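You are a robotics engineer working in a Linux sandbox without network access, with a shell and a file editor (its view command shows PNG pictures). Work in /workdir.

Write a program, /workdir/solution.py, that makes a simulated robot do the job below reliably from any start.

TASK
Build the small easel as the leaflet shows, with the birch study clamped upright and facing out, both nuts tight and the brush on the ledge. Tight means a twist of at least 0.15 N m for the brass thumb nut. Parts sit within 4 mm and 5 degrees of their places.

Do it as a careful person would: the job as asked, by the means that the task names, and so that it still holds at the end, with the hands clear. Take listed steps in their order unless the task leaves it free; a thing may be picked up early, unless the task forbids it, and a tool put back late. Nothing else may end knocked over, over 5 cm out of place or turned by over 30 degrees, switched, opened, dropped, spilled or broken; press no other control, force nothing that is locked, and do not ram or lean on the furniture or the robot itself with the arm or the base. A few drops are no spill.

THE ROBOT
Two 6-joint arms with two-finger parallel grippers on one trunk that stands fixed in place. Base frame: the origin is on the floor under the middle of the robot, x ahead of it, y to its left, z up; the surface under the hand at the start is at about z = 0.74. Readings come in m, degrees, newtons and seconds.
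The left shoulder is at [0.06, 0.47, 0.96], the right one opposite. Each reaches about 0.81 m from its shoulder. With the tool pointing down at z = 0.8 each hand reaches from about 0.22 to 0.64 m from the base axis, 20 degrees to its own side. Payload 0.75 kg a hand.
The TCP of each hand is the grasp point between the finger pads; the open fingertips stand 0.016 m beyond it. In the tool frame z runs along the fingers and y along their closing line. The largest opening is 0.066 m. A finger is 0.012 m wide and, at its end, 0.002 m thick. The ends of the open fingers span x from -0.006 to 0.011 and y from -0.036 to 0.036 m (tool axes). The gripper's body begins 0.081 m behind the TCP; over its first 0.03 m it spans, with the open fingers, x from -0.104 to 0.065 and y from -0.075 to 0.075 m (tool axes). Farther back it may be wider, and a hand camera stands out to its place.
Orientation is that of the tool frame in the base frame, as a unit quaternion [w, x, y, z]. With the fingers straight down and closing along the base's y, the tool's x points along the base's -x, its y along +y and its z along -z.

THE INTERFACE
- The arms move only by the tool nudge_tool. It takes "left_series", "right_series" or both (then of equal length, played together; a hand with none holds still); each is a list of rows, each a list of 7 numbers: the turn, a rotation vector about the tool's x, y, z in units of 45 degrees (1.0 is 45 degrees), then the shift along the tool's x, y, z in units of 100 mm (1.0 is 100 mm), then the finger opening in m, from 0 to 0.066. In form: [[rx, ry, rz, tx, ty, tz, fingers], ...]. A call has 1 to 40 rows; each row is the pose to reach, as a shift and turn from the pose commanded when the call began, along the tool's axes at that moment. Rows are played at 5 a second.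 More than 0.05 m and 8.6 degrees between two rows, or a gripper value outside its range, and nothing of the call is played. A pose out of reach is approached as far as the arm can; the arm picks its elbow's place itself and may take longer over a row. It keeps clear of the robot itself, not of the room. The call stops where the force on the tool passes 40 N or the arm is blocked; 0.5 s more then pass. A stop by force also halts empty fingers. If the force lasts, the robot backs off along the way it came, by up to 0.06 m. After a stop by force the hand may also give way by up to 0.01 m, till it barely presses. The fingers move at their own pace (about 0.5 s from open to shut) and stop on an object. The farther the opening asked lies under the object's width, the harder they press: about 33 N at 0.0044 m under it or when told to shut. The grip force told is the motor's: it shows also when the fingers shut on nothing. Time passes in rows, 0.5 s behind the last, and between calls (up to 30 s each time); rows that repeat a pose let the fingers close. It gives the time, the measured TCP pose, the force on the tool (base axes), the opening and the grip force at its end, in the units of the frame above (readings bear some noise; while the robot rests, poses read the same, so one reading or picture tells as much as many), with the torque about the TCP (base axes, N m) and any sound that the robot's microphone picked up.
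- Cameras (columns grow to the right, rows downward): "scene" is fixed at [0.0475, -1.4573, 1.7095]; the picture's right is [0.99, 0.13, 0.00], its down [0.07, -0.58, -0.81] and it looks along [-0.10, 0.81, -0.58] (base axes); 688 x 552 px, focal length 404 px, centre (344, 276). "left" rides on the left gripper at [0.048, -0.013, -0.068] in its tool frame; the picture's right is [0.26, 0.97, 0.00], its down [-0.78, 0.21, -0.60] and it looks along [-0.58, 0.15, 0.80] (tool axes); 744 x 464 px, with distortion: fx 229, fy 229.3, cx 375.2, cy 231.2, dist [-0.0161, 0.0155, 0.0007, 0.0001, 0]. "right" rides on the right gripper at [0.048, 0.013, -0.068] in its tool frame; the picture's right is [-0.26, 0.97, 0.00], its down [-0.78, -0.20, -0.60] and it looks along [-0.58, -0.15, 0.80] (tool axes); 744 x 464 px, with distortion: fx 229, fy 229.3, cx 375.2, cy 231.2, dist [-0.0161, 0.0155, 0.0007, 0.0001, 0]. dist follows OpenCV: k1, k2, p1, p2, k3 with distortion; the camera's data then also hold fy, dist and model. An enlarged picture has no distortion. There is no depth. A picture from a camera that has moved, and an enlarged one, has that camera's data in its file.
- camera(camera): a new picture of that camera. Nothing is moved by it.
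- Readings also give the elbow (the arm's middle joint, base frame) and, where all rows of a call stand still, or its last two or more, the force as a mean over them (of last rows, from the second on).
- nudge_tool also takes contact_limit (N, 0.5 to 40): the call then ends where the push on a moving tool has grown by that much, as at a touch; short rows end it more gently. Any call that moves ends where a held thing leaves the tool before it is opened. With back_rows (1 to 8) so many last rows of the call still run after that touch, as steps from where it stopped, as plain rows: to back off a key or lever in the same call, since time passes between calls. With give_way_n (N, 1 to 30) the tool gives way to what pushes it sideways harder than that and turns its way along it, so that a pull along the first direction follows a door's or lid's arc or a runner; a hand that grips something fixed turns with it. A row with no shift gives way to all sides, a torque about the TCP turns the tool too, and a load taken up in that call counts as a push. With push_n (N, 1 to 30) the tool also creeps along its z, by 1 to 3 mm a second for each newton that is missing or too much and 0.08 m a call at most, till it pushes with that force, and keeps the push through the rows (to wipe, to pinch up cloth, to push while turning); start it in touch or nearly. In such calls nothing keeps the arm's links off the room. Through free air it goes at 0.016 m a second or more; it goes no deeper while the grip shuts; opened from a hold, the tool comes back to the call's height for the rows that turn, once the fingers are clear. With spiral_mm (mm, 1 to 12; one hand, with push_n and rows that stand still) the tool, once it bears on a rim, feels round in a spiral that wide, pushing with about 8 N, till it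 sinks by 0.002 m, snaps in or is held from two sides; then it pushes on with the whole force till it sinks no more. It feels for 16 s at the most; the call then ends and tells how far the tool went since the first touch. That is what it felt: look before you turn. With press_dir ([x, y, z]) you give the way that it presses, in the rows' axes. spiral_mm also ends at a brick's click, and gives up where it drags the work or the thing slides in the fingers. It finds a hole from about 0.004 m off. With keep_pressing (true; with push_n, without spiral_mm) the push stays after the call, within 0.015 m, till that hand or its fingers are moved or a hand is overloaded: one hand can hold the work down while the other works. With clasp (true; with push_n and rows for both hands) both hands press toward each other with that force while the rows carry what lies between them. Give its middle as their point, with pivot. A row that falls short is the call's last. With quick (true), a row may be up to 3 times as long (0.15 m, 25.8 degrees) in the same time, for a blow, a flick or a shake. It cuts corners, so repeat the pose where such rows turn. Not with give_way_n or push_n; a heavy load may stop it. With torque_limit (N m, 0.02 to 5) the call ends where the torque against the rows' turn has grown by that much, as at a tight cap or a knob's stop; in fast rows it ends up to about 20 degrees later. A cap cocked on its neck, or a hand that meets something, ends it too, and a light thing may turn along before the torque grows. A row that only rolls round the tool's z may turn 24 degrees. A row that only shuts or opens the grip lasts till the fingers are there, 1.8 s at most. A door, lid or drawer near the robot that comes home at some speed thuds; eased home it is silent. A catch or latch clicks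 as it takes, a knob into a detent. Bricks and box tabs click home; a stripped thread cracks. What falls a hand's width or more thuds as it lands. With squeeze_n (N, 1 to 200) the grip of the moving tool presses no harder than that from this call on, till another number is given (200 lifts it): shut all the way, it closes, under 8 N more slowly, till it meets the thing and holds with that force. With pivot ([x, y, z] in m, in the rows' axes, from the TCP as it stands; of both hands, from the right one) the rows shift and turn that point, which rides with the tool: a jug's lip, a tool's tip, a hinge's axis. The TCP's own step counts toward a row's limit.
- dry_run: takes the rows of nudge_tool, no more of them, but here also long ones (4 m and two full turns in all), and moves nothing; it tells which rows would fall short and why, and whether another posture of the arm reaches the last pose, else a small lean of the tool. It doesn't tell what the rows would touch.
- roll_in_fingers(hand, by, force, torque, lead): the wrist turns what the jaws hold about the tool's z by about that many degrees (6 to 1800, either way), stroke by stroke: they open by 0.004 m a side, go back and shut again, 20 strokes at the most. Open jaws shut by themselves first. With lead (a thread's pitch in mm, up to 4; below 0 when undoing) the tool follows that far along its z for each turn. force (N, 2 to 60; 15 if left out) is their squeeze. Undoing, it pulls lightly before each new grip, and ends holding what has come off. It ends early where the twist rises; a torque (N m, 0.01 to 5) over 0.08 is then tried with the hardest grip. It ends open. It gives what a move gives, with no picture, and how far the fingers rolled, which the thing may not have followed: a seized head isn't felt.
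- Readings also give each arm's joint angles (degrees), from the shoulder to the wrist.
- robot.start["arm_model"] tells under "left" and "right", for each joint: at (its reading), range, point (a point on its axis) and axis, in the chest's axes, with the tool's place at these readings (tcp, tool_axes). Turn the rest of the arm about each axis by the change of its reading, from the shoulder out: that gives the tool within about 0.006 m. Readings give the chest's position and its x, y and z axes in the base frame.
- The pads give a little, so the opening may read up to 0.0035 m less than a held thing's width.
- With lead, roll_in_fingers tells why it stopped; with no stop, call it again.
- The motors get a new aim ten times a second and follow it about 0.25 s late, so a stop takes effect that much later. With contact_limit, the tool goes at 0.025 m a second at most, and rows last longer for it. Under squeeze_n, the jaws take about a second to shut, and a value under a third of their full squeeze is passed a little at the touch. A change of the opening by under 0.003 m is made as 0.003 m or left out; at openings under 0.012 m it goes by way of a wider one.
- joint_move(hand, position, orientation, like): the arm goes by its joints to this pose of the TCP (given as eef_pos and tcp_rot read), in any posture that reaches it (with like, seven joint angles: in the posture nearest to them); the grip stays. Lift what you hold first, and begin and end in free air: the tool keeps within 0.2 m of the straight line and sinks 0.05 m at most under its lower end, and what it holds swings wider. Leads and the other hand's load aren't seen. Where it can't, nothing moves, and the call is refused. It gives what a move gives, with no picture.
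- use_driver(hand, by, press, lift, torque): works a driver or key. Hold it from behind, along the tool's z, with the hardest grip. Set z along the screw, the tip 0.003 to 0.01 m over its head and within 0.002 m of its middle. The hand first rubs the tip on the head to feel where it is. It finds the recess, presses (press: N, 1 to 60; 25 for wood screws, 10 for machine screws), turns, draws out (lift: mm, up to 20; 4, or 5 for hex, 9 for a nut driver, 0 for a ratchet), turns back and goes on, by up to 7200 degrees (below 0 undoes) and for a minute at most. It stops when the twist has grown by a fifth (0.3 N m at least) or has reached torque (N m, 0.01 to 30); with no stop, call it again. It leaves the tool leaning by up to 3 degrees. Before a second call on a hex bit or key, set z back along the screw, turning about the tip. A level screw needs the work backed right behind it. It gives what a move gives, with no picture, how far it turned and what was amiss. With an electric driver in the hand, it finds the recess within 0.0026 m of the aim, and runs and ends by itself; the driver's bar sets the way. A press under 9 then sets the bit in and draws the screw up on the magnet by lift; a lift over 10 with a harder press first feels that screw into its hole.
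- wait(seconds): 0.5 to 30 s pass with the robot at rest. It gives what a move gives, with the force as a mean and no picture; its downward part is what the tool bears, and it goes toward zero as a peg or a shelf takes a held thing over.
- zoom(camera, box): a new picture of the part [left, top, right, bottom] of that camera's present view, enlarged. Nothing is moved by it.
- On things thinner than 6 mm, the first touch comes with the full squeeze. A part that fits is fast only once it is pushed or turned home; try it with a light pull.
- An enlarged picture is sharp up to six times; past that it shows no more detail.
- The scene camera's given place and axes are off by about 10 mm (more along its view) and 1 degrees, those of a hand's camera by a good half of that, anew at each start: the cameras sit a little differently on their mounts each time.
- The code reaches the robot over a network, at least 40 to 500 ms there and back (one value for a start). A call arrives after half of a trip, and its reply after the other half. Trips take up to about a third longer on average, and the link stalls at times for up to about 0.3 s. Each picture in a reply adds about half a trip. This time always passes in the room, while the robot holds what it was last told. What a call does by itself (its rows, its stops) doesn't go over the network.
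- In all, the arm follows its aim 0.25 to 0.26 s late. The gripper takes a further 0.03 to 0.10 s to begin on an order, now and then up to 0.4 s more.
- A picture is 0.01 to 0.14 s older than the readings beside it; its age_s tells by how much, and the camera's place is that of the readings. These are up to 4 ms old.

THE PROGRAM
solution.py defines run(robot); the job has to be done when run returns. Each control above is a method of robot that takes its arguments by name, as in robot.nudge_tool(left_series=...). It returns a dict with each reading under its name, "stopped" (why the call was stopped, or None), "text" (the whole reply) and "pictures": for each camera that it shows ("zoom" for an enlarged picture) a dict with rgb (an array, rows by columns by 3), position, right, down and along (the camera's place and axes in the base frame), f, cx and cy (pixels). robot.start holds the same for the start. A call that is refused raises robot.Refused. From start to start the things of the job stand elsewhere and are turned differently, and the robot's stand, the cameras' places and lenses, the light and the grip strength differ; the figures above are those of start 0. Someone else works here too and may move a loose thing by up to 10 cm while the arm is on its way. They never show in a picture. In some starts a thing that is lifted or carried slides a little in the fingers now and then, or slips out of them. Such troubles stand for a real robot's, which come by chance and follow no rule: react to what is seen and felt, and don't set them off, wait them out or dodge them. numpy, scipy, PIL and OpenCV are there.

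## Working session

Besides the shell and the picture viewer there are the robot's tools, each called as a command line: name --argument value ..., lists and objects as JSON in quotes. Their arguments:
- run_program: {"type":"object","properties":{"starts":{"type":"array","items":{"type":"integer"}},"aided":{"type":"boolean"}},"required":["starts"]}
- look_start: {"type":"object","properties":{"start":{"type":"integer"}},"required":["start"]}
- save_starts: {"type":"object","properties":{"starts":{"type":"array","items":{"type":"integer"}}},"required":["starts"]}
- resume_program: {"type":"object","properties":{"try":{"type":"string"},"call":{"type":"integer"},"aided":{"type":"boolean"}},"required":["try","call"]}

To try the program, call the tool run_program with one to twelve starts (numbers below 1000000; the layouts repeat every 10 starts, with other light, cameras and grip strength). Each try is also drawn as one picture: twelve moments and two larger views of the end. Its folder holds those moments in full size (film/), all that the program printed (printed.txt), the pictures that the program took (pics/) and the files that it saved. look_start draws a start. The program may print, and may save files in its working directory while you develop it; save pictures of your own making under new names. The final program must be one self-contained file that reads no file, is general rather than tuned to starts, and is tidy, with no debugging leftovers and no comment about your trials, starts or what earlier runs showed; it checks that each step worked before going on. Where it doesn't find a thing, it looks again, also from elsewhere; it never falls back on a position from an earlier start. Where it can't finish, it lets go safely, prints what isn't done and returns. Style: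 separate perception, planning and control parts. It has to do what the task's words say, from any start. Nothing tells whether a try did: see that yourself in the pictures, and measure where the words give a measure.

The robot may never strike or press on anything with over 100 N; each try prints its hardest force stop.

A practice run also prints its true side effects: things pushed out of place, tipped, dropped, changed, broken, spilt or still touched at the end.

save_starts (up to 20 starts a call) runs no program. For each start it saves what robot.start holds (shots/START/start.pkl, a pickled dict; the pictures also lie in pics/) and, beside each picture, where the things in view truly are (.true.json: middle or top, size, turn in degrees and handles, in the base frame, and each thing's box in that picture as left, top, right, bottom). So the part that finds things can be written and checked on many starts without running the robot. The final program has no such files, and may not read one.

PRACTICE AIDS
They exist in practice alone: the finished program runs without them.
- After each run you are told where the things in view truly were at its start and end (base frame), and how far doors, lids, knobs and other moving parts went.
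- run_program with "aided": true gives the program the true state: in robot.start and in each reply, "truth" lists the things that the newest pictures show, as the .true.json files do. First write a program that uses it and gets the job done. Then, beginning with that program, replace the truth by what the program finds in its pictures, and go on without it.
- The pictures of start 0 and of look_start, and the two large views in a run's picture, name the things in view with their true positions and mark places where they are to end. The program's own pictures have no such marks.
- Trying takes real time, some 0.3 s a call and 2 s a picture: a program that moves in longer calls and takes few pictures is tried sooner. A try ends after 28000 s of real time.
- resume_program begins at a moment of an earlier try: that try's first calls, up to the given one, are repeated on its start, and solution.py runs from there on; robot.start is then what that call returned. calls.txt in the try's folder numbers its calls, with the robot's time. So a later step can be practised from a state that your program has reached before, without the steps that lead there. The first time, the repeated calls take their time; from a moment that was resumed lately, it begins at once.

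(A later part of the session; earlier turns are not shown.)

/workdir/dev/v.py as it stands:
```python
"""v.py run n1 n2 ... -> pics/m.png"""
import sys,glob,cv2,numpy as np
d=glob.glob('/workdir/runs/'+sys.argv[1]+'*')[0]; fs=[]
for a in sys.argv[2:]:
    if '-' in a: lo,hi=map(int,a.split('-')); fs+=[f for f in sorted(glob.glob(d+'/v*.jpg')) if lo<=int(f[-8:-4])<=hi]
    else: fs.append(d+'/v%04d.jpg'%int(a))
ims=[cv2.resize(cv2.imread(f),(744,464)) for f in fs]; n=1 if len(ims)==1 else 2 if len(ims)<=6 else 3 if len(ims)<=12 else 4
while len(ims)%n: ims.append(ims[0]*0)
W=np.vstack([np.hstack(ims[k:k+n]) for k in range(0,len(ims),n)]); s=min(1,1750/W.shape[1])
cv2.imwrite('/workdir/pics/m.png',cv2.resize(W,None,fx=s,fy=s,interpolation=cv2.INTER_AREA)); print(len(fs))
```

```bash
cd /workdir; cat src/m_*.py src/n_*.py
```

```text
# ============================================================================
# CONTROL 1: bringing a soft arm to where it is wanted
# ============================================================================

JOINT_SIGNS = {"left": np.array([-1, 1, 1, -1, 1, -1]), "right": np.ones(6)}
STIFFNESS = np.array([2, 4.2, 3.9, 1.4, 2, 0.2])
FAST, SLOW, CREEP = 0.033, 0.012, 0.004


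class Trouble(Exception):
    """A step did not work."""


class Lag:
    """By how much each joint's command must lead its reading: the joint sags under the arm's
    weight, and friction holds it back. Three gains of each joint are learnt as the arm moves."""

    SAG = np.array([0, 0.152, 0.14, 0.75, 0.42, 0])
    PLAY, PLAY_UNDER_LOAD = np.array([0.3, 0.2, 0.15, 0.12, 0.07, 0.27]), np.array([0, 0.065, 0.075, 0.08, 0, 0])
    NOISE = np.array([0.06, 0.13, 0.22, 0.17, 0.16, 0.2])
    USUAL, DOUBT = np.array([0.0, 1.0, 1.0]), np.array([0.05, 0.1, 0.2])

    def __init__(self):
        self.gains = np.tile(self.USUAL, (6, 1))
        self.covariance = np.tile(np.diag(self.DOUBT) ** 2, (6, 1, 1))

    def terms(self, weight, direction):
        return np.c_[np.ones(6), -self.SAG * weight, direction * (self.PLAY + self.PLAY_UNDER_LOAD * np.abs(weight))]

    def expected(self, weight, direction):
        return (self.terms(weight, direction) * self.gains).sum(axis=1)

    def learn(self, weight, direction, lag, way):
        """Takes the lag that was left at the end of a free move, over which the joints went some way."""
        terms = self.terms(weight, direction)
        miss = np.clip(lag - self.expected(weight, direction), -2 * self.NOISE, 2 * self.NOISE)
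        for k in np.flatnonzero(np.abs(way) > 0.2):
            covariance = self.covariance[k] + np.diag(0.1 * self.DOUBT) ** 2
            gain = covariance @ terms[k] / (terms[k] @ covariance @ terms[k] + self.NOISE[k] ** 2)
            self.gains[k] = np.clip(self.gains[k] + gain * miss[k], self.USUAL - 3 * self.DOUBT, self.USUAL + 3 * self.DOUBT)
            self.covariance[k] = covariance - np.outer(gain, terms[k] @ covariance)


def read_pose(reply, side):
    return pose(Rotation.from_quat(np.roll(reply[side + "_tcp_rot"], -1)).as_matrix(), reply[side + "_eef_pos"])


def nominal_linkage(chest, side):
    return Linkage(shift(*np.round(chest, 3)) @ SHOULDERS[side])


def read_angles(reply, side):
    """The joint readings, made finer by the reading of the TCP."""
    linkage = nominal_linkage(reply["chest position"], side)
    angles = np.array(reply[side + "_joint angles"])[[0, 1, 3, 4, 5, 6]] * JOINT_SIGNS[side]
    slope, miss = linkage.jacobian(angles), to_twist(inv(linkage.tool(angles)) @ read_pose(reply, side))
    weighted = slope.T @ np.linalg.inv(spread(0.06, 0.05))
    return angles + np.degrees(np.linalg.solve(weighted @ slope + np.eye(6) / np.radians(0.04) ** 2, weighted @ miss))


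def paced(path, pace):
    """Postures along a path, one for each row. They begin gently, keep to the pace and end slowly."""
    tools, steps = ARM.tool(path), np.abs(np.diff(path, axis=0))
    lengths = np.array([max(far, turned * FAST / 6.6) for far, turned in map(apart, tools, tools[1:])])
    along = np.r_[0, np.cumsum(np.maximum(lengths, steps.max(axis=1) * FAST / 10) + 1e-9)]
    fine = np.linspace(0, along[-1], 400)
    speed = np.interp(fine, along, np.broadcast_to(pace, len(path)))
    speed = np.minimum.reduce([speed, 0.005 + 0.8 * fine, 0.0015 + 0.65 * (along[-1] - fine)])
    rows = np.r_[0, np.cumsum(np.diff(fine) / speed[1:])]
    marks = np.interp(np.linspace(0, rows[-1], 1 + int(np.ceil(rows[-1])))[1:], rows, fine)
    return np.array([np.interp(marks, along, joint) for joint in path.T]).T


class Arm:
    """Poses and postures given to an arm are true ones, as the tracker knows them."""

    def __init__(self, robot, tracker, side):
        self.robot, self.tracker, self.side, self.lag, self.partner = robot, tracker, side, Lag(), None
        self.nominal, self.direction, self.fingers = nominal_linkage(robot.start["chest position"], side), np.zeros(6), FULLY_OPEN
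        self.read(robot.start)
        self.command = read_pose(robot.start, side)

    def read(self, reply):
        self.reply = reply
        for side in SIDES:
            self.tracker.moved(side, read_angles(reply, side))
            self.tracker.opening[side] = float(np.clip(reply[side + "_width"], 0, FULLY_OPEN))

    def tool(self):
        return self.tracker.place(self.side)

    def solve(self, tools):
        return self.tracker.linkage(self.side).solve(tools @ inv(self.tracker.local[self.side]))

    def weight(self, angles):
        name = self.tracker.held(self.side)
        if name is None or kind(name) not in FITTINGS_OF:
            return ARM.weight(angles)
        return ARM.weight(angles, FITTINGS_OF[kind(name)].mass, middle_of(name, self.tracker.local[name]))

    def anchor(self):
        """Sets the commanded pose afresh, to where the arm bears on nothing, so that it is known exactly."""
        angles, self.direction = self.tracker.readings[self.side], np.zeros(6)
        self.command = self.nominal.tool(angles + self.lag.expected(self.weight(angles), self.direction))
        turned = np.roll(Rotation.from_matrix(self.command[:3, :3]).as_quat(), 1)
        with contextlib.suppress(self.robot.Refused):
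            self.read(self.robot.joint_move(hand=self.side, position=self.command[:3, 3].tolist(), orientation=turned.tolist(),
                                            like=list(self.reply[self.side + "_joint angles"])))

    def resume(self):
        """The robot has changed the commands of both arms by itself."""
        self.anchor()
        self.partner.anchor()

    def play(self, commands, **options):
        """Sends commanded poses as rows. Tells whether all of them were played."""
        rows = [self.command]
        for command in commands:
            far, turned = apart(rows[-1], command)
            count = int(np.ceil(max(far / 0.047, turned / 8.2, 0.5)))
            rows += [blend(rows[-1], command, (k + 1) / count) for k in range(count)]
        for start in range(1, len(rows), 40):
            steps = inv(self.command) @ np.array(rows[start:start + 40])
            series = [np.r_[turn_of(step) / 45, step[:3, 3] * 10, self.fingers].tolist() for step in steps]
            self.read(self.robot.nudge_tool(**{self.side + "_series": series}, **options))
            self.command = self.command @ steps[-1]
            if self.reply["stopped"] or "out of reach" in self.reply["text"]:
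                self.resume()
                return False
        return True

    def give(self, angles, force):
        """By how much the joints give way when the tool pushes with a force (room axes)."""
        return (force @ ARM.tool(angles)[:3, :3]) @ ARM.jacobian(angles)[:3] / STIFFNESS

    def follow(self, path, pace, free=True, force=np.zeros(3), **options):
        """Moves along postures, leading each joint by its lag. Unless free, the tool may touch something or push with a force."""
        start = mark = self.tracker.readings[self.side]
        aims = []
        for wanted in paced(path - self.tracker.offsets[self.side], pace):
            moving = np.abs(wanted - mark) > 0.02
            self.direction, mark = np.where(moving, np.sign(wanted - mark), self.direction), np.where(moving, wanted, mark)
            aims.append(wanted + self.lag.expected(self.weight(wanted), self.direction) + self.give(wanted, force))
        done = self.play(self.nominal.tool(np.array(aims)), **options)
        if done and free:
            self.lag.learn(self.weight(wanted), self.direction, aims[-1] - self.tracker.readings[self.side], wanted - start)
        return done

    def line(self, target, pace=SLOW, free=True, **options):
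        """Moves the tool straight to a pose."""
        far, turned = apart(self.tool(), target)
        shares = np.linspace(0, 1, 2 + int(max(far / 0.008, turned / 3)))
        path = self.solve(np.array([blend(self.tool(), target, share) for share in shares]))
        path[0] = self.tracker.angles(self.side)
        if not np.isfinite(path).all():
            raise Trouble(f"the {self.side} arm cannot reach that far")
        return self.follow(path, pace, free, **options)

    def settle(self, target, tolerance, points=(PINCH,), loose=np.zeros(3)):
        """Moves to a pose in free air, and corrects till some points of the tool are within tolerance of theirs.
        Along the loose direction they may be four times as far off. Gives how far off they are."""
        for attempt in range(5):
            misses = apply(target, points) - apply(self.tool(), points)
            miss = np.linalg.norm(misses - 0.75 * np.outer(misses @ loose, loose), axis=1).max()
            if miss < tolerance or attempt == 4 or (attempt == 2 and miss > 0.006):
                return miss
            if not self.line(target):
                raise Trouble(f"the {self.side} arm was stopped")

    def relax(self):
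        """Lets the command follow the arm, so that it presses on nothing."""
        angles, self.direction = self.tracker.readings[self.side], np.zeros(6)
        self.play([self.nominal.tool(angles + self.lag.expected(self.weight(angles), self.direction))])

    def holds(self):
        """Waits for the fingers, and tells whether they are shut on something."""
        self.read(self.robot.wait(seconds=0.6))
        return self.fingers == 0 and self.tracker.opening[self.side] > 0.003

    def grip(self, opening):
        """Opens the fingers so far, or shuts them. Gives the opening that they then have."""
        before, self.fingers = self.fingers, float(np.clip(opening, 0, FULLY_OPEN))
        if self.fingers != before:
            self.play([self.command] * 2)
        return self.tracker.opening[self.side]


# ============================================================================
# CONTROL 2: moving about, looking, and handling a part
# ============================================================================


class Handling:
    def __init__(self, robot):
        self.robot, self.tracker = robot, Tracker(np.round(robot.start["chest position"], 3))
        self.arms = {side: Arm(robot, self.tracker, side) for side in SIDES}
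        for side in SIDES:
            self.arms[side].partner = self.arms[OTHER[side]]
        self.eyes, self.planner = Eyes(robot, self.tracker), Planner(self.tracker)

    # ---- moving about

    def drive(self, side, goals, gap=-0.002):
        """Goes to the first of some postures that has a gap round it and a free way to it. Tells whether there was one."""
        for goal in goals:
            route = np.isfinite(goal).all() and self.planner.route(side, goal, gap)
            if route:
                if not self.arms[side].follow(route[0], np.interp(route[1], (0.005, FAR), (SLOW, FAST))):
                    raise Trouble(f"the {side} arm was stopped on its way")
                return True
        return False

    def park(self, side):
        return self.drive(side, self.arms[side].solve(RESTING[side]))

    def travel(self, side, tools):
        """Goes to the first of some poses of the tool that it can, with an idle other arm sent home if that stands in the way."""
        goals, idle = self.arms[side].solve(np.array(tools)), not self.tracker.held(OTHER[side])
        if not (self.drive(side, goals) or idle and self.park(OTHER[side]) and self.drive(side, goals)):
            raise Trouble(f"the {side} arm has no free way")

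    def make_way(self, side, tools):
        """Sends the other arm home if it stands near some poses of this one."""
        postures = self.arms[side].solve(np.array(tools))
        space = self.planner.space(side, self.planner.arm(OTHER[side]))
        if space.gaps(postures[np.isfinite(postures).all(axis=1)], FULLY_OPEN).min(initial=FAR) < 0.025:
            self.park(OTHER[side])

    # ---- looking

    def watch(self, side, focus, names=(), busy=(), **options):
        """Brings a camera to where it sees the named parts near a focus, clear of some poses (busy) of the other tool."""
        subjects = [(shape_of(name), self.tracker.place(name)) for name in names]
        postures = [self.arms[OTHER[side]].solve(tool) for tool in busy]
        bodies = [body for angles in postures if np.isfinite(angles).all() for body in self.planner.arm(OTHER[side], angles)]
        return self.drive(side, self.planner.view(side, focus, subjects, busy=bodies, **options)[:5])

    def calibrate(self, side):
        self.arms[side].anchor()
        for opening in (0.03, FULLY_OPEN):
            self.arms[side].grip(opening)
            self.eyes.calibrate(side)

    def find(self, names):
        """Looks over the board, each time where it has been seen least, till the named parts are known."""
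        tracker, eyes = self.tracker, self.eyes
        grid = np.stack(np.meshgrid(*(np.arange(-half, half + 0.01, 0.025) for half in BOARD_HALF + 0.025), [0.01]), -1).reshape(-1, 3)
        wants, lookers = np.ones(len(grid)), [side for side in SIDES if not tracker.held(side)]
        for count in range(16):
            missing = [name for name in names if not tracker.knows(name)]
            if not missing:
                return
            points, views = apply(tracker.place("board") if tracker.knows("board") else IN_FRONT, grid), {}
            for side in lookers:
                if self.arms[side].fingers < FULLY_OPEN:
                    self.arms[side].grip(FULLY_OPEN)
                views[side] = self.planner.overview(side, points, wants, functools.partial(eyes.shown, side, eyes.covered(side, own=True)))
            side = max(views, key=lambda side: views[side][1])
            if self.drive(side, views[side][0][:2]) or self.park(OTHER[side]) and self.drive(side, views[side][0]):
                wants[eyes.shown(side, eyes.covered(side), apply(inv(tracker.place(side + " camera")), points))] *= 0.15
                for hint in eyes.survey(side, missing, thorough=count > 7):
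                    near = np.linalg.norm(points[:, None, :2] - hint[::5, :2], axis=2).min(axis=1) < 0.04
                    wants[near] = 30 * np.median(wants) / max(1, near.sum()) ** 0.5
        missing = [name for name in names if not tracker.knows(name)]
        if missing:
            raise Trouble("cannot find: " + ", ".join(missing))

    def sight(self, side, name):
        """Measures a part from where the camera is. Tells whether it was seen."""
        return name in self.eyes.look(side, [name], self.eyes.whole(name), [name])

    def visit(self, name):
        """Measures a part from a good viewpoint. Tells whether it was seen."""
        middle, near = middle_of(name, self.tracker.place(name)), 0.1 + 0.3 * shape_of(name).size.max()
        sides = sorted(SIDES, key=lambda side: abs(SHOULDERS[side][1, 3] - middle[1]))
        return any(self.watch(side, middle, [name], distances=(near, 0.33), elevations=(20, 85)) and self.sight(side, name)
                   for side in sides if not self.tracker.held(side))

    def locate(self, name):
        """The same, but a part that is not there is forgotten."""
        if not self.visit(name):
            self.tracker.forget(name)
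            raise Trouble(f"the {name} is not where it was")

    def check_hold(self, side, name):
        """Measures a held part, with the other hand's camera if its own does not show it."""
        other, middle = OTHER[side], middle_of(name, self.tracker.place(name))
        if not (self.sight(side, name) or self.watch(other, middle, [name], distances=(0.18, 0.33)) and self.sight(other, name)):
            raise Trouble(f"the {name} is not seen in the fingers")

    # ---- taking and letting go

    def reach_for(self, side, name, grasp):
        """Brings the open fingers round a part, measuring it on the way."""
        tracker, arm, planned, opening = self.tracker, self.arms[side], self.tracker.place(name), grasp.openings[0]
        parent = tracker.parent[name]

        def target(back):
            return tracker.place(name) @ grasp.poses[0] @ shift(z=-back)

        def look_from(back):
            arm.settle(target(back), 0.004 if back > 0.03 else 0.002)
            if not self.sight(side, name) and parent == "room" and name != "base" and back > 0.03:
                self.locate(name)
                raise Trouble(f"the {name} does not show from the hand")
            if np.linalg.norm(apply(tracker.place(name) - planned, grasp.poses[0][:3, 3])) > (0.015 if parent == "room" else 0.03):
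                raise Trouble(f"the {name} has moved")

        if parent not in SIDES:
            self.make_way(side, [target(0), target(STAND_OFF), shift(z=LIFT) @ target(0)])
        if arm.fingers > opening + 0.003:
            arm.grip(opening)
        far = max(self.planner.stand_off(side, target(0), opening), 0.08 * (parent in SIDES))
        self.travel(side, [target(far), target(STAND_OFF)])
        arm.grip(opening)
        if apart(arm.tool(), target(0))[0] > STAND_OFF + 0.02:
            look_from(far)
        look_from(STAND_OFF)
        arm.settle(target(STAND_OFF), 0.004, loose=target(0)[:3, 2])
        look_from(0.02)
        if arm.settle(target(0.02), 0.002) > 0.005 or arm.settle(target(0), 0.0015) > 0.004:
            self.let_go(side, opening)
            raise Trouble(f"the fingers do not get round the {name}")

    def close_on(self, side, name, grasp):
        self.reach_for(side, name, grasp)
        if not -0.0045 < self.arms[side].grip(0) - grasp.widths[0] < 0.003:
            self.let_go(side, grasp.openings[0])
            raise Trouble(f"the fingers did not close on the {name}")

    def take(self, side, name, grasp):
        self.close_on(side, name, grasp)
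        carry = adjoint(grasp.poses[0] @ shift(*PINCH))
        self.tracker.add(name, side, inv(grasp.poses[0]), carry @ spread((2, 0.7, 2), (2.5, 3, 1.5)) @ carry.T)

    def let_go(self, side, opening=None):
        """Opens the fingers and draws them back. What they held stays where it is."""
        tracker, arm, name = self.tracker, self.arms[side], self.tracker.held(side)
        if arm.fingers == 0:
            arm.relax()
        if name:
            tracker.attach(name, "room")
        arm.grip(opening or opening_for(tracker.opening[side]))
        arm.line(arm.tool() @ shift(z=-self.planner.stand_off(side, arm.tool(), arm.fingers)), free=False)

    def pick_up(self, side, name, grasp):
        """Lifts a part, and sets it down again if it does not come up as it should."""
        arm = self.arms[side]
        self.take(side, name, grasp)
        below = arm.tool()
        try:
            if not arm.line(shift(z=LIFT) @ below):
                raise Trouble(f"the {name} did not come up")
            self.check_hold(side, name)
            if apart(inv(self.tracker.local[name]), grasp.poses[0])[1] > 20:
                raise Trouble(f"the {name} has swung in the fingers")
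        except Trouble:
            if arm.holds():
                arm.line(below, CREEP, free=False)
                self.let_go(side)
            self.tracker.forget(name)
            raise

    def hand_over(self, side, name, step):
        self.travel(side, [step.place @ inv(self.tracker.local[name])])
        self.sight(side, name)
        self.take(OTHER[side], name, step.grasp)
        self.let_go(side)
        self.check_hold(OTHER[side], name)

    def lay(self, side, name, step):
        tracker, arm = self.tracker, self.arms[side]

        def target(height):
            return shift(z=height) @ step.place @ inv(tracker.local[name])

        self.make_way(side, [target(0), target(LIFT), target(0) @ shift(z=-STAND_OFF)])
        self.travel(side, [target(LIFT)])
        self.eyes.look(side, ["board", name], self.eyes.whole(name, 0.1), [name])
        arm.settle(target(0.012), 0.002)
        self.sight(side, name)
        arm.line(target(-0.003), CREEP, free=False)
        self.let_go(side)
        tracker.add(name, "room", flat_near(name, tracker.place(name)), shape_of(name).spread(2, 2))
        if not self.sight(side, name):
            self.locate(name)
        self.eyes.rest(name)
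```

```bash
cd /workdir; cat dev/lg.sh; cat dev/hooks.py | head -150; W=170 dev/lg.sh 030_start33 255 330 | head -120
```

```text
#!/bin/bash
# lg.sh run from to [pattern to drop]
awk -v a=$2 -v b=$3 '$1>=a && $1<=b' /workdir/runs/$1*/log.txt | grep -v "CHECKP\|> find\|${4:-xxxx}" | sed 's/ \+/ /g; s/ \[\[.*//' | cut -d' ' -f2,4- | cut -c1-${W:-170}

# ---------------------------------------------------------------- DEV HOOKS
import pickle,time,base64,zlib,traceback,os
np.set_printoptions(precision=1,suppress=True,linewidth=200)
class Counting:
    def __init__(s,robot,n): s.robot,s.start,s.n,s.clock,s.truth=robot,robot.start,n,0,{}
    def __getattr__(s,name):
        f=getattr(s.robot,name)
        if name=='Refused': return f
        def call(**kw):
            s.n+=1; r=f(**kw); s.clock=r.get('clock',s.clock)
            if r.get('truth'): s.truth=r['truth']
            extra=[l for l in r['text'].split('\n') if not l.startswith(('left_','right_','chest','clock','right joints','left joints','stops so far','truth')) and name not in('zoom','camera')]
            if extra: log('   !',name,' | '.join(extra)[:600])
            return r
        return call
R=None; LOGF=None; SHOTS=[]; CUR=[None]
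def log(*a):
    LOGF.write('%4d %5.0f '%(R.n,R.clock)+' '.join(str(x) for x in a)+'\n'); LOGF.flush()
def short(v):
    if isinstance(v,np.ndarray): return str((v[:3,3]*1e3)) if v.shape==(4,4) else (str(v.round(3)) if v.size<4 else '..')
    if isinstance(v,Grasps): return 'pinch%s z%s y%s'%(apply(v.poses[0],PINCH)*1e3,v.poses[0][:3,2],v.poses[0][:3,1])
    if isinstance(v,Step): return '%s %.1f'%(v.action,v.cost)
    if isinstance(v,float): return '%.4f'%v
    if isinstance(v,(list,tuple)): return '['+','.join(short(x) for x in v[:4])+']'
    return str(v)[:40]
def trace(cls,name,after=None,before=True):
    f=getattr(cls,name)
    def g(self,*a,**k):
        if before: log('>',name,*map(short,a))
        r=f(self,*a,**k)
        if after: after(self,r,*a,**k)
        return r
    setattr(cls,name,g)
def flush_pic():
    if CUR[0] is None: return
    n,side,pic,items,state=CUR[0]; CUR[0]=None
    im=np.clip(pic.rgb,0,255).astype(np.uint8); raw=im.copy(); y=16
    for name,fit in items:
        for u,a in zip(fit.outline.pixels,fit.agree): cv2.circle(im,tuple(int(v) for v in np.rint(u*8)),9,(0,200,0) if a>.3 else (255,0,0),-1,cv2.LINE_AA,3)
    cv2.putText(im,'%d %s '%(n,side)+' '.join('%s %.2f'%(a,f.quality) for a,f in items),(4,y),0,.5,(255,0,255),1,cv2.LINE_AA)
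    cv2.imwrite('v%04d.jpg'%n,im[...,::-1],[1,85])
    if KEEP: pickle.dump((side,pic.f,pic.centre,pic.tint,state),open('v%04d.pkl'%n,'wb'))
    if items: log('    see',n,side,' '.join('%s %.2f/%d%s'%(a,f.quality,f.count,'/s%.2f'%f.support if f.support<.25 else '') for a,f in items))
def state_of(T): return pickle.dumps(T.__dict__)
def new_pic(eyes,pic,side,*a,**k): flush_pic(); CUR[0]=(R.n,side,pic,[],state_of(eyes.tracker))
trace(Eyes,'picture',new_pic,False)
def took(T,r,frame,name,fit):
    if CUR[0]: CUR[0][3].append((name,fit))
trace(Tracker,'take',took,False)
LAST=[None]
trace(Eyes,'fit',lambda e,f,*a,**k:LAST.__setitem__(0,f if LAST[0] is None or (f and f.quality>LAST[0].quality) else LAST[0]),False)
def measured(eyes,ok,side,pic,name,*a,**k):
    if ok is not None and not ok and CUR[0]: CUR[0][3].append(('BAD-'+name,LAST[0]))
    LAST[0]=None
trace(Eyes,'measure',measured,False)
for n in ('look','survey','calibrate'): trace(Eyes,n,lambda *a,**k:flush_pic(),False)
def followed(arm,ok,path,pace,free=True,**k):
    T=arm.tracker; goal=T.linkage(arm.side).tool(path[-1])@T.local[arm.side]; e=(arm.tool()-goal)[:3,3]*1e3
    log('    move',arm.side,'%.0fmm'%(1e3*np.linalg.norm(ARM.tool(path[-1])[:3,3]-ARM.tool(path[0])[:3,3])),'' if free else 'contact','' if ok else 'STOPPED','err',e,'%.1fdeg'%apart(goal,arm.tool())[1],'F',np.array(arm.reply[arm.side+'_ft_force']),'w %.1f'%(1e3*T.opening[arm.side]))
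trace(Arm,'follow',followed,False)
trace(Arm,'grip',lambda a,r,o:log('    grip',a.side,'%.1f -> %.1f'%(o*1e3,r*1e3),a.reply[a.side+'_finger_force']),False)
trace(Arm,'resume')
trace(Dragging,'pull',lambda d,r,*a,**k:log('  * drag',d.name,d.tracker.local[d.name][:3,3]*1e3,'yaw %.1f wrist %.1f'%(heading(d.tracker.local[d.name]),heading(d.arm.tool()@inv(d.first))),'friction %.1f'%d.friction),False)
for n in ('park','find','visit','reach_for','let_go','hand_over','lay','watch'): trace(Handling,n)
def inspected(s,r,*a,**k):
    T=s.tracker; g=to_twist(inv(T.local[s.name])) 
    log('  * %s offs'%s.name,(s.offsets()*1e3).ravel(),'turn',turn_of(inv(s.place(0))@T.place(s.name)),'doubt %.2f'%(1e3*s.doubt()),'pinch',apply(inv(T.local[s.name]),PINCH)*1e3,'z',(inv(T.local[s.name])[:3,2]*57.3))
trace(Seating,'inspect',inspected,False)
for n in ('line_up','lower'): trace(Seating,n)
trace(Screwing,'sweep',lambda s,r,*a,**k:log('  * twist %.3f idle %.3f roll %.0f small %d'%(s.twist(),np.median(s.idle),s.roll(),s.small_steps)),False)
trace(Screwing,'inspect',lambda s,r,*a,**k:log('  * nut height %.2f'%(1e3*s.height()),apply(inv(s.axis())@s.arm.tool(),NUT_PINCH)*1e3),False)
trace(Planner,'grasp_along',lambda p,r,name,places:log('PLAN drag',name,len(places),short(r) if r else None,places[-1][:3,3]*1e3),False)
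for n in ('first_step','next_step'): trace(Planner,n,lambda p,r,name,*a,**k:log('PLAN',name,short(r) if r else None,r and p.tracker.linkage(r[0]).solve(r[2].place@r[1].poses[0]).round()),False)
def report(job):
    T=job.tracker
    for n in T.children('base'):
        k=FITTINGS_OF[kind(n)]; e=min((inv(SOCKETS@s@a)@T.local[n] for s in k.seats for a in k.alike),key=lambda m:apart(m,np.eye(4))[0]+1e-4*apart(m,np.eye(4))[1])
        log('  = ',n,e[:3,3]*1e3,turn_of(e))
def save(job):
    d={'n':R.n,'T':job.tracker.__dict__,'tint':job.eyes.tint,'lens':{s:(l.f,l.centre,l.size) for s,l in job.eyes.lens.items()},
       'arms':{s:dict(command=a.command,direction=a.direction,fingers=a.fingers,lag=a.lag.__dict__,reply={k:v for k,v in a.reply.items() if k not in('pictures','arm_model')}) for s,a in job.arms.items()},
       'job':{k:v for k,v in job.__dict__.items() if k not in('robot','tracker','arms','eyes','planner','seat')},'step':STEP[0]}
    pickle.dump(d,open('ck%04d.pkl'%R.n,'wb')); log('CHECKPOINT',R.n)
STEP=[0]
_advance=Job.advance
def advance(job,*a,**k): save(job); return _advance(job,*a,**k)
Job.advance=advance
_drag=Job.drag
def drag(job,*a,**k): save(job); return _drag(job,*a,**k)
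Job.drag=drag
_init=Trouble.__init__
def tinit(s,*a): log('TROUBLE',*a); _init(s,*a)
Trouble.__init__=tinit
def run(robot):
    global R,LOGF
    LOGF=open('log.txt','w'); t0=time.time()
    if RESUME:
        d=pickle.loads(zlib.decompress(base64.b64decode(RESUME))); R=Counting(robot,d['n'])
        R.start=dict(d['arms']['left']['reply'],pictures={s:dict(f=l[0],cx=l[1][0]+.5,cy=l[1][1]+.5,rgb=np.zeros((l[2][1],l[2][0],3))) for s,l in d['lens'].items()}); R.start['chest position']=[0,0,.96]
        job=Job(R); job.tracker.__dict__.update(d['T']); job.eyes.tint=d['tint']; job.__dict__.update(d['job'])
        for s,a in d['arms'].items(): job.arms[s].lag.__dict__.update(a.pop('lag')); job.arms[s].__dict__.update(a)
        first=d['step']
    else: R=Counting(robot,0); job=Job(R); first=0
    try:
        if 'experiment' in globals(): experiment(job)
        else:
            for k,step in enumerate(job.steps()):
                if k>=UNTIL: break
                if k>=first: STEP[0]=k; log('STEP',k); save(job); step(); report(job)
            STEP[0]=k+(k<UNTIL)
    except Trouble as t:
        print('Not done:',t); save(job)
        if GIVE: job.give_up()
    except Exception: log(traceback.format_exc()); print(traceback.format_exc()[-900:])
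    flush_pic(); save(job)
    T=job.tracker
    for n in T.parts(): log('END',n,T.parent[n],middle_of(n,T.place(n))*1e3,'%.1f'%heading(T.place(n)@(ry(-90) if kind(n) in('mast','upright') else np.eye(4))))
    print('calls',R.n,'clock',R.clock,'real %.0f'%(time.time()-t0),'cpu %.0f'%time.process_time())
255 see 255 left base 0.74/189/s0.11 ledge 0.69/426 study 0.92/290
255 * study offs [0.2 0.3 1.1 0.6 0.3 1.1] turn [-0. 0.3 0.3] doubt 0.27 pinch [ 0.1 -29.9 70.6] z [ 0.3 31.8 -47.7]
255 > let_go right
257 grip right 24.6 -> 24.6 0.0
258 move right 95mm contact err [-0.4 0.6 -0.7] 0.3deg F [ 0.3 1.1 -2.3] w 24.6
259 see 259 left base 0.76/143 study 0.91/406
260 see 260 right base 0.95/353 study 0.97/443
260 = ledge [ 0.5 -0.1 0.7] [-0. -0.4 0.3]
260 = mast [ 0.1 0.3 -0.2] [0.1 1.4 0.1]
260 = upright 1 [-0.2 -0.2 1.1] [-0.1 1.6 0.5]
260 = upright 2 [-1. 0.1 1.2] [-0. 1.7 0.6]
260 = study [-0.1 -0.1 1.6] [-0.2 2.2 0.1]
260 STEP 8
260 PLAN drag study 15 [right,pinch[ 0. -45. 70.] z[ 0. 1. -0.] y[-1. -0. -0.],6] [478.7 -16.7 811.3]
260 > watch left [ 0.5 -0.1 0.9] [study]
261 move left 97mm err [ 0.2 -0.1 -0.8] 0.2deg F [ 1.4 0.3 -2.8] w 30.1
261 > reach_for right study pinch[ 0. -45. 70.] z[ 0. 1. -0.] y[-1. -0. -0.]
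261 > park left
262 move left 493mm err [ 0.7 -0.4 -0.4] 0.2deg F [ 2.6 -0.5 1. ] w 30.1
263 move right 99mm err [-0. 0.4 0.1] 0.2deg F [ 1.4 -0.2 0.6] w 24.6
264 grip right 25.0 -> 24.6 0.0
265 move right 14mm err [-1.2 -0.4 -0.2] 0.2deg F [-4.4 -0.7 1.1] w 24.6
266 see 266 right base 0.73/252 study 0.96/320
267 move right 31mm err [-0.6 -0.1 -1.1] 0.3deg F [-3.2 -2.1 2.3] w 24.6
268 see 268 right base 0.74/202 study 0.94/315
269 move right 20mm err [-0.4 0.2 -0.1] 0.2deg F [-2.9 -1.7 2.4] w 24.6
270 grip right 0.0 -> 11.6 21.2
271 move right 14mm contact err [ 0.5 0.1 -0.1] 0.3deg F [-4. -2.8 1.5] w 11.6
272 see 272 left base 0.84/179 study 0.99/57
273 see 273 right base 0.94/103 study 0.99/165
273 * drag study [-36.3 -56.2 59. ] yaw -0.4 wrist -0.1 friction 0.8
274 move right 13mm contact err [ 0.4 -0.8 0. ] 0.3deg F [-3.3 -2.8 2.2] w 11.6
275 see 275 left base 0.84/183 study 0.99/56
276 see 276 right base 0.94/102 study 0.99/167
276 * drag study [-36.6 -43.4 58.8] yaw -0.3 wrist -0.0 friction 1.1
276 > let_go right
278 grip right 24.6 -> 24.6 0.1
279 move right 65mm contact err [0.6 0.1 0.6] 0.2deg F [ 4.5 1.6 -2.3] w 24.6
280 see 280 left base 0.82/183 study 0.98/56
281 see 281 right base 0.73/257 study 0.94/244
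281 PLAN drag study 9 [right,pinch[ 0. -83.5 45. ] z[ 0.1 1. -0. ] y[-1. 0.1 -0. ],9] [479.5 -16.7 809.8]
281 > watch left [ 0.5 -0. 0.9] [study]
282 move left 364mm err [ 0.4 0.5 -0. ] 0.5deg F [-2.9 2.4 -0.1] w 30.1
282 > reach_for right study pinch[ 0. -83.5 45. ] z[ 0.1 1. -0. ] y[-1. 0.1 -0. ]
282 > park left
283 move left 364mm err [-0.2 1.1 -0.5] 0.3deg F [ 2.9 -1. 2.2] w 30.1
284 move right 36mm err [0.7 0.1 1.4] 0.1deg F [ 3.3 -0.1 -3. ] w 24.6
285 grip right 25.0 -> 24.6 0.1
286 see 286 right base 0.64/257/s0.24 study 0.97/323
287 move right 30mm err [-0.6 -0.4 -0.5] 0.2deg F [-3.6 -0.7 1.7] w 24.6
288 see 288 right base 0.68/252 study 0.98/317
289 move right 20mm err [-0.4 -0.4 -0.1] 0.3deg F [-3.3 -1.9 1.7] w 24.6
290 grip right 0.0 -> 12.1 21.6
291 move right 15mm contact err [-1.3 -0.8 0.2] 0.1deg F [-4.5 -3.4 2.7] w 12.0
292 see 292 left base 0.83/186 study 0.97/51
293 see 293 right base 0.71/234 study 0.95/136
293 * drag study [-36.2 -29.3 58.1] yaw -1.1 wrist 0.1 friction 1.1
294 move right 15mm contact err [ 3.4 -6.7 -0.2] 0.6deg F [-6.3 -7.3 3.9] w 12.0
295 see 295 left base 0.81/185 study 0.97/42
296 see 296 right base 0.69/242 study 0.72/154
296 * drag study [-32.8 -19.4 58.3] yaw 0.5 wrist 0.2 friction 3.7
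297 move right 20mm contact err [ 1.9 -5.1 -0.3] 0.3deg F [-0.3 -7.4 2.9] w 11.8
298 see 298 left base 0.72/191 study 1.00/34
299 see 299 right base 0.69/230 study 0.70/157
299 * drag study [-33. -5.7 57.8] yaw 0.4 wrist -0.6 friction 5.2
300 move right 7mm contact err [ 0.3 -1.4 0.6] 0.2deg F [ 3.7 -4.7 -2.5] w 11.8
301 see 301 left base 0.80/180 study 1.00/38
302 see 302 right base 0.68/220 study 0.64/165
302 * drag study [-34. -2.8 56. ] yaw -0.4 wrist -1.0 friction 5.5
303 move right 3mm contact err [ 1.3 -2.9 0.8] 0.3deg F [-0.3 -6.7 2.4] w 11.8
304 see 304 left base 0.80/178 study 1.00/37
305 see 305 right base 0.68/227 study 0.65/161
305 * drag study [-34. -4.7 55.6] yaw -0.6 wrist -1.1 friction 6.2
306 move right 5mm contact err [ 0.5 -1.3 1.3] 0.1deg F [-3.8 -8. 3. ] w 11.6
307 see 307 left base 0.80/179
308 see 308 right base 0.65/230 study 0.88/123
308 * drag study [-38.5 7.3 56.2] yaw -4.2 wrist -0.8 friction 6.6
309 move right 13mm contact err [ 0.5 -1.1 1.1] 0.2deg F [-7.5 1.2 1.5] w 11.6
310 see 310 left base 0.81/177 study 1.00/29
311 see 311 right base 0.73/235 study 0.66/169
311 * drag study [-33.7 -4.6 58.1] yaw 1.8 wrist 3.1 friction 6.4
311 > let_go right
313 grip right 24.6 -> 24.6 0.1
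314 move right 50mm contact err [ 0.6 0.6 -1.2] 0.2deg F [ 4.3 0.8 -2.7] w 24.6
315 see 315 left base 0.79/184 study 0.94/32
316 see 316 right base 0.65/307 study 0.68/189/s0.04
316 PLAN drag study 4 [right,pinch[ 0. -83.5 45. ] z[ 0. 1. -0.] y[-1. -0. -0.],4] [497.7 9.9 807.1]
316 > watch left [0.5 0. 0.9] [study]
317 move left 323mm err [ 0.4 0.5 -0.9] 0.4deg F [-3.6 3. -1.2] w 30.1
317 > reach_for right study pinch[ 0. -83.5 45. ] z[ 0. 1. -0.] y[-1. -0. -0.]
318 move right 16mm err [0.5 0.2 0.1] 0.2deg F [ 3.9 1.3 -2.9] w 24.6
319 grip right 25.0 -> 24.6 0.1
320 see 320 right base 0.67/227 study 0.98/206
321 move right 13mm err [ 1. 0.1 -0.8] 0.4deg F [ 2.9 1. -3.3] w 24.6
322 move right 30mm err [-0.6 -0.2 -0.5] 0.3deg F [-3. -1.6 1.6] w 24.6
323 see 323 right base 0.62/209 study 0.86/175
324 move right 21mm err [ 0.6 -0.2 0.8] 0.2deg F [ 2.7 0.5 -3.7] w 24.6
325 grip right 0.0 -> 14.0 20.7
326 move right 14mm contact err [ 2.4 -4.3 0.7] 0.6deg F [-4.3 -8.2 3.9] w 12.7
327 see 327 left base 0.65/194/s0.03 study 0.64/269/s0.24
328 see 328 right base 0.67/206 BAD-study 0.40/151/s0.02
328 * drag study [ -4.8 -36.9 51.4] yaw -4.2 wrist 5.5 friction 2.2
329 move right 39mm contact err [ 5.1 -6.2 0.9] 0.7deg F [-4.3 -8.6 3.6] w 11.6
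330 see 330 left BAD-base 0.25/194/s0.01 BAD-study 0.77/505/s0.07
```

```bash
cd /workdir; cat src/c_*.py; python dev/v.py 030_start33 293 296 299 316 320 328
```

```text
LEAN = 10.9
SOCKETS = shift(-0.0253, 0, 0.0427) @ ry(LEAN)
SOCKET_DEPTH, POST_GAP, NUT_WIDTH = 0.030, 0.070, 0.0242
BOARD_HALF = np.array([0.175, 0.370])
TABLE_TOP, BOARD_THICKNESS = 0.740, 0.011
BOARD_TOP = TABLE_TOP + BOARD_THICKNESS
IN_FRONT = shift(0.49, 0, BOARD_TOP)
BOARD_FROM_BASE, HOLDER, RESTS = shift(-0.017), shift(0.135, -0.255), shift(-0.145)
STANDS = {"study": [HOLDER], "brush": [RESTS @ shift(z=0.014), RESTS @ shift(z=0.014) @ rz(180)]}
POSTS_ACROSS = (-70, 0, 70)


def base_shape():
    shape = Shape("wood")
    for y in (107, -107):
        shape.box(span(92.3), span(12, y), (3, 29), radius=1.3, ends=(False, True)).box(span(80), span(4, y), (0, 3), edges=False)
    shape.box(span(17), span(95), (-35, 0), frame=SOCKETS).box((61, 84.5), span(96), (6.8, 24.8), ends=(False, True))
    for y in POSTS_ACROSS:
        shape.rim(rectangle(0, y, 8.35, 9.4), 0, 1, SOCKETS)
    return shape.done()


def post_shape(material, length, chamfer, inset):
    sections = [(0, inset), (chamfer, 0), (length - 5, 0), (length, 3)]
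    return Shape(material).loft([(z, *span(8 - less), *span(9 - less)) for z, less in sections])


def ledge_shape():
    shape = Shape("wood").box((-42.8, 15.1), span(105), (0, 13.5))
    for x in ((-42.8, -39.6), (-24.9, -21.9)):
        shape.box(x, span(105), (11.5, 20.5), ends=(False, True))
    for y in POSTS_ACROSS:
        shape.rim(rectangle(0, y, 8.8, 9.8), 13.5, 1).rim(rectangle(0, y, 8.8, 9.8), 0, -1)
    return shape.done()


def study_shape():
    picture = rectangle(0, 0, 56.15, 83.6)
    return Shape("any").box(span(6), span(90), (0, 125)).rim(picture, 0, 1, shift(-0.006, 0, 0.0625) @ ry(-90)).done()


def clamp_shape():
    shape = Shape("wood").box(span(28), span(25), (0, 18.6))
    for frame in (np.eye(4), rz(180)):
        shape.loft([(-6.4, 26, 28, -25, 25), (2, 19.5, 28, -25, 25)], frame, ends=(True, False))
    return shape.rim(rectangle(0, 0, 8.55, 9.6), 18.6, 1).rim(rectangle(0, 0, 8.55, 9.6), 0, -1).done()


def rail_shape():
    shape = Shape("wood").box(span(15), span(90), (0, 14))
    for z, up in ((14, 1), (0, -1)):
        shape.rim(rectangle(0, 0, 8.8, 9.8), z, up).rim(circle(4.5, 16, 70), z, up).rim(circle(4.5, 16, -70), z, up)
    return shape.done()


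def nut_shape():
    shape = Shape("brass", 0.8).rod([(4.6, 12.2), (15.4, 12.2)], slack=0.3).rod([(0, 7), (5.5, 7)])
    shape.rod([(15, 10), (16, 10)], edges=False)
    shape.rim(circle(11.5, 32), 16, 1, hole=False, bevel=1).rim(circle(12.2, 32), 4.6, -1, hole=False, slack=0.4)
    return shape.rim(circle(3.25, 12), 16, 1, bevel=2).rim(circle(7, 20), 0, -1, hole=False).rim(circle(3.25, 12), 0, -1, bevel=2).done()


def brush_shape():
    """Only the painted handle has edges: its sides, the ball at its butt, and the ring where the paint ends."""
    along, handle = rx(-90), [(-82, 2.9), (-76, 3.5), (-60, 4.55), (-40, 5.3), (20, 5.3), (37, 5.1)]
    shape = Shape("teal").rod(handle, along, slack=0.25).rod([(37.7, 5.3), (60, 5.3), (85, 4.5)], along, edges=False)
    for roll, side in itertools.product(range(0, 180, 30), (1, -1)):
        shape.line(ry(roll), (-1, -82.2, 0), (1, -82.2, 0), EX, EY, 2.9, side, 0.4)
    for roll in range(0, 360, 20):
        shape.line(ry(roll), (-1, 37, 5.1), (1, 37, 5.1), EZ, unit(0.1 * EY - EZ), slack=0.5)
    return shape.rod([(-85, 1), (-82, 1)], along, edges=False).done()


def with_fittings(shape):
    """Adds the study's holder and the brush's rests, which stand on the board."""
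    for side in (1, -1):
        for x in ((7, 21), (-21, -7)):
            shape.box(x, span(8, 60 * side), (0, 28), frame=HOLDER, edges=False)
        shape.box(span(13), span(4.5, 28.5 * side), (0, 17), frame=RESTS, edges=False)
    return shape.done()


def board_shape():
    return with_fittings(Shape("board", 4).box(*(span(1000 * half) for half in BOARD_HALF), (-1000 * BOARD_THICKNESS, 0)))


FITTINGS = with_fittings(Shape("wood"))
SHAPES = {
    "board": board_shape(), "base": base_shape(), "ledge": ledge_shape(), "study": study_shape(),
    "upright": post_shape("wood", 205, 3.1, 1.8).rod([(205, 2.7), (230.5, 2.7)]).rim(circle(2.2, 8), 231, 1, hole=False, slack=0.3).done(),
    "mast": post_shape("dark wood", 250, 5, 3).done(), "clamp": clamp_shape(), "rail": rail_shape(), "nut": nut_shape(), "brush": brush_shape(),
}
FRAME, NUTS = ("upright 1", "upright 2", "ledge", "mast", "study", "clamp", "rail"), ("nut 1", "nut 2")
LOOSE_PARTS = ("study", "ledge", "mast", "upright 1", "upright 2", "rail", "clamp", "brush", "nut 1", "nut 2")
WAYS_TO_LIE = {
    "base": [np.eye(4)], "brush": [np.eye(4)], "rail": [np.eye(4), ry(90)], "nut": [np.eye(4), rx(180), rx(90)],
    "upright": [ry(90), ry(90) @ rz(90)], "mast": [ry(90), ry(90) @ rz(90)], "study": [np.eye(4), ry(90), ry(-90)],
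    "ledge": [np.eye(4), rx(180), ry(90), ry(-90)], "clamp": [np.eye(4), rx(180), rx(90), ry(90)],
}


def kind(name):
    """'upright 2' is of the kind 'upright'."""
    return name.split()[0]


def shape_of(name):
    return SHAPES[kind(name)]


def laid(name, rotation, x=0.0, y=0.0):
    """The pose of a part that lies on the board, turned so and with its middle at x, y."""
    corners = shape_of(name).corners @ rotation[:3, :3].T
    middle = rotation[:3, :3] @ shape_of(name).centre
    return pose(rotation, (x - middle[0], y - middle[1], BOARD_TOP - corners[..., 2].min()))


def middle_of(name, place):
    return apply(place, shape_of(name).centre)


SIDES = ("left", "right")
OTHER = {"left": "right", "right": "left"}
SHOULDERS = {"left": shift(0.06, 0.47, 0), "right": shift(0.06, -0.47, 0)}
MOUNTS = {"left": pose(turn([-31.2, -23.96, 72.41]), [0.0485, -0.0125, -0.0668]),
          "right": pose(turn([-25.71, -33.35, 100.82]), [0.0473, 0.0116, -0.0684])}
FINGER = [(-81, -21, 21, 6, 22), (-58, -27, 28, 6, 23), (-40, -23, 21, 5.5, 24), (-22, -15.4, 15.9, 3.8, 18.7), (16, -1.35, 8.55, -0.13, 1.5)]
FULLY_OPEN = 0.066
PINCH = np.array([0.003, 0, 0.014])


def finger_section(z, opening, sign, more=0.0):
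    x0, x1, y0, y1 = (np.interp(z, [row[0] for row in FINGER], [row[k] for row in FINGER]) for k in range(1, 5))
    return (z, x0 - more, x1 + more, *sorted((sign * (opening / 2 + y0 - min(more, 0.6)), sign * (opening / 2 + y1 + more))))


def finger_tips(opening):
    """The straight ends of both fingers, whose edges show how the camera is mounted."""
    shape = Shape("finger", 1)
    for sign in (1, -1):
        shape.loft([finger_section(z, 1000 * opening, sign) for z in (-22, 16)], radius=0, ends=(False, True))
    return shape.done()


@functools.lru_cache(maxsize=None)
def finger_shadows(millimetres):
    """Both fingers, a little enlarged, as they hide things from a camera."""
    shape = Shape("finger")
    for sign in (1, -1):
        for levels, more in (((-22, 16.8), 0.9), ((-36, -21), 1.5), ((-58, -33), 4), ((-81, -57), 4)):
            shape.loft([finger_section(z, millimetres, sign, more) for z in levels], radius=0, edges=False)
    return shape.box(span(24), span(75), (-100, -72), edges=False).done()


@functools.lru_cache(maxsize=None)
def finger_blocks(millimetres):
    """Both fingers in thin slices, as they collide."""
    shape, levels = Shape("finger"), (-81, -58, -44, -30, -17, -6, 2, 8, 13, 16)
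    for sign, pair in itertools.product((1, -1), zip(levels, levels[1:])):
        shape.loft([finger_section(z, millimetres, sign) for z in pair], edges=False)
    return shape.done()


def solid_boxes(*boxes):
    shape = Shape("robot")
    for x, y, z, *frame in boxes:
        shape.box(x, y, z, frame=frame[0] if frame else np.eye(4), edges=False)
    return shape.done()


def hand_shape(side):
    """The last block is the one that can meet the arm's own forearm."""
    return solid_boxes((span(22), span(75), (-100, -81)), (span(29), span(75), (-116, -100)), ((-45, 26), span(26), (-165, -105)),
                       (span(28), span(32), (-222, -160)), (span(10), span(10), (-28, -2), MOUNTS[side]),
                       ((20, 55), span(6, 1000 * MOUNTS[side][1, 3]), (-96, -80)), ((-70, -30), span(14), (-150, -118)),
                       ((-28, 23), span(23), (-17, 21), shift(-0.085, 0, -0.126) @ ry(25)))


HANDS = {side: hand_shape(side) for side in SIDES}
LINKS = {1: solid_boxes(((-30, 30), span(45), (0, 320)), ((0, 90), span(50), (270, 335))),
         2: solid_boxes((span(32), span(40), (-20, 300)))}


6
```

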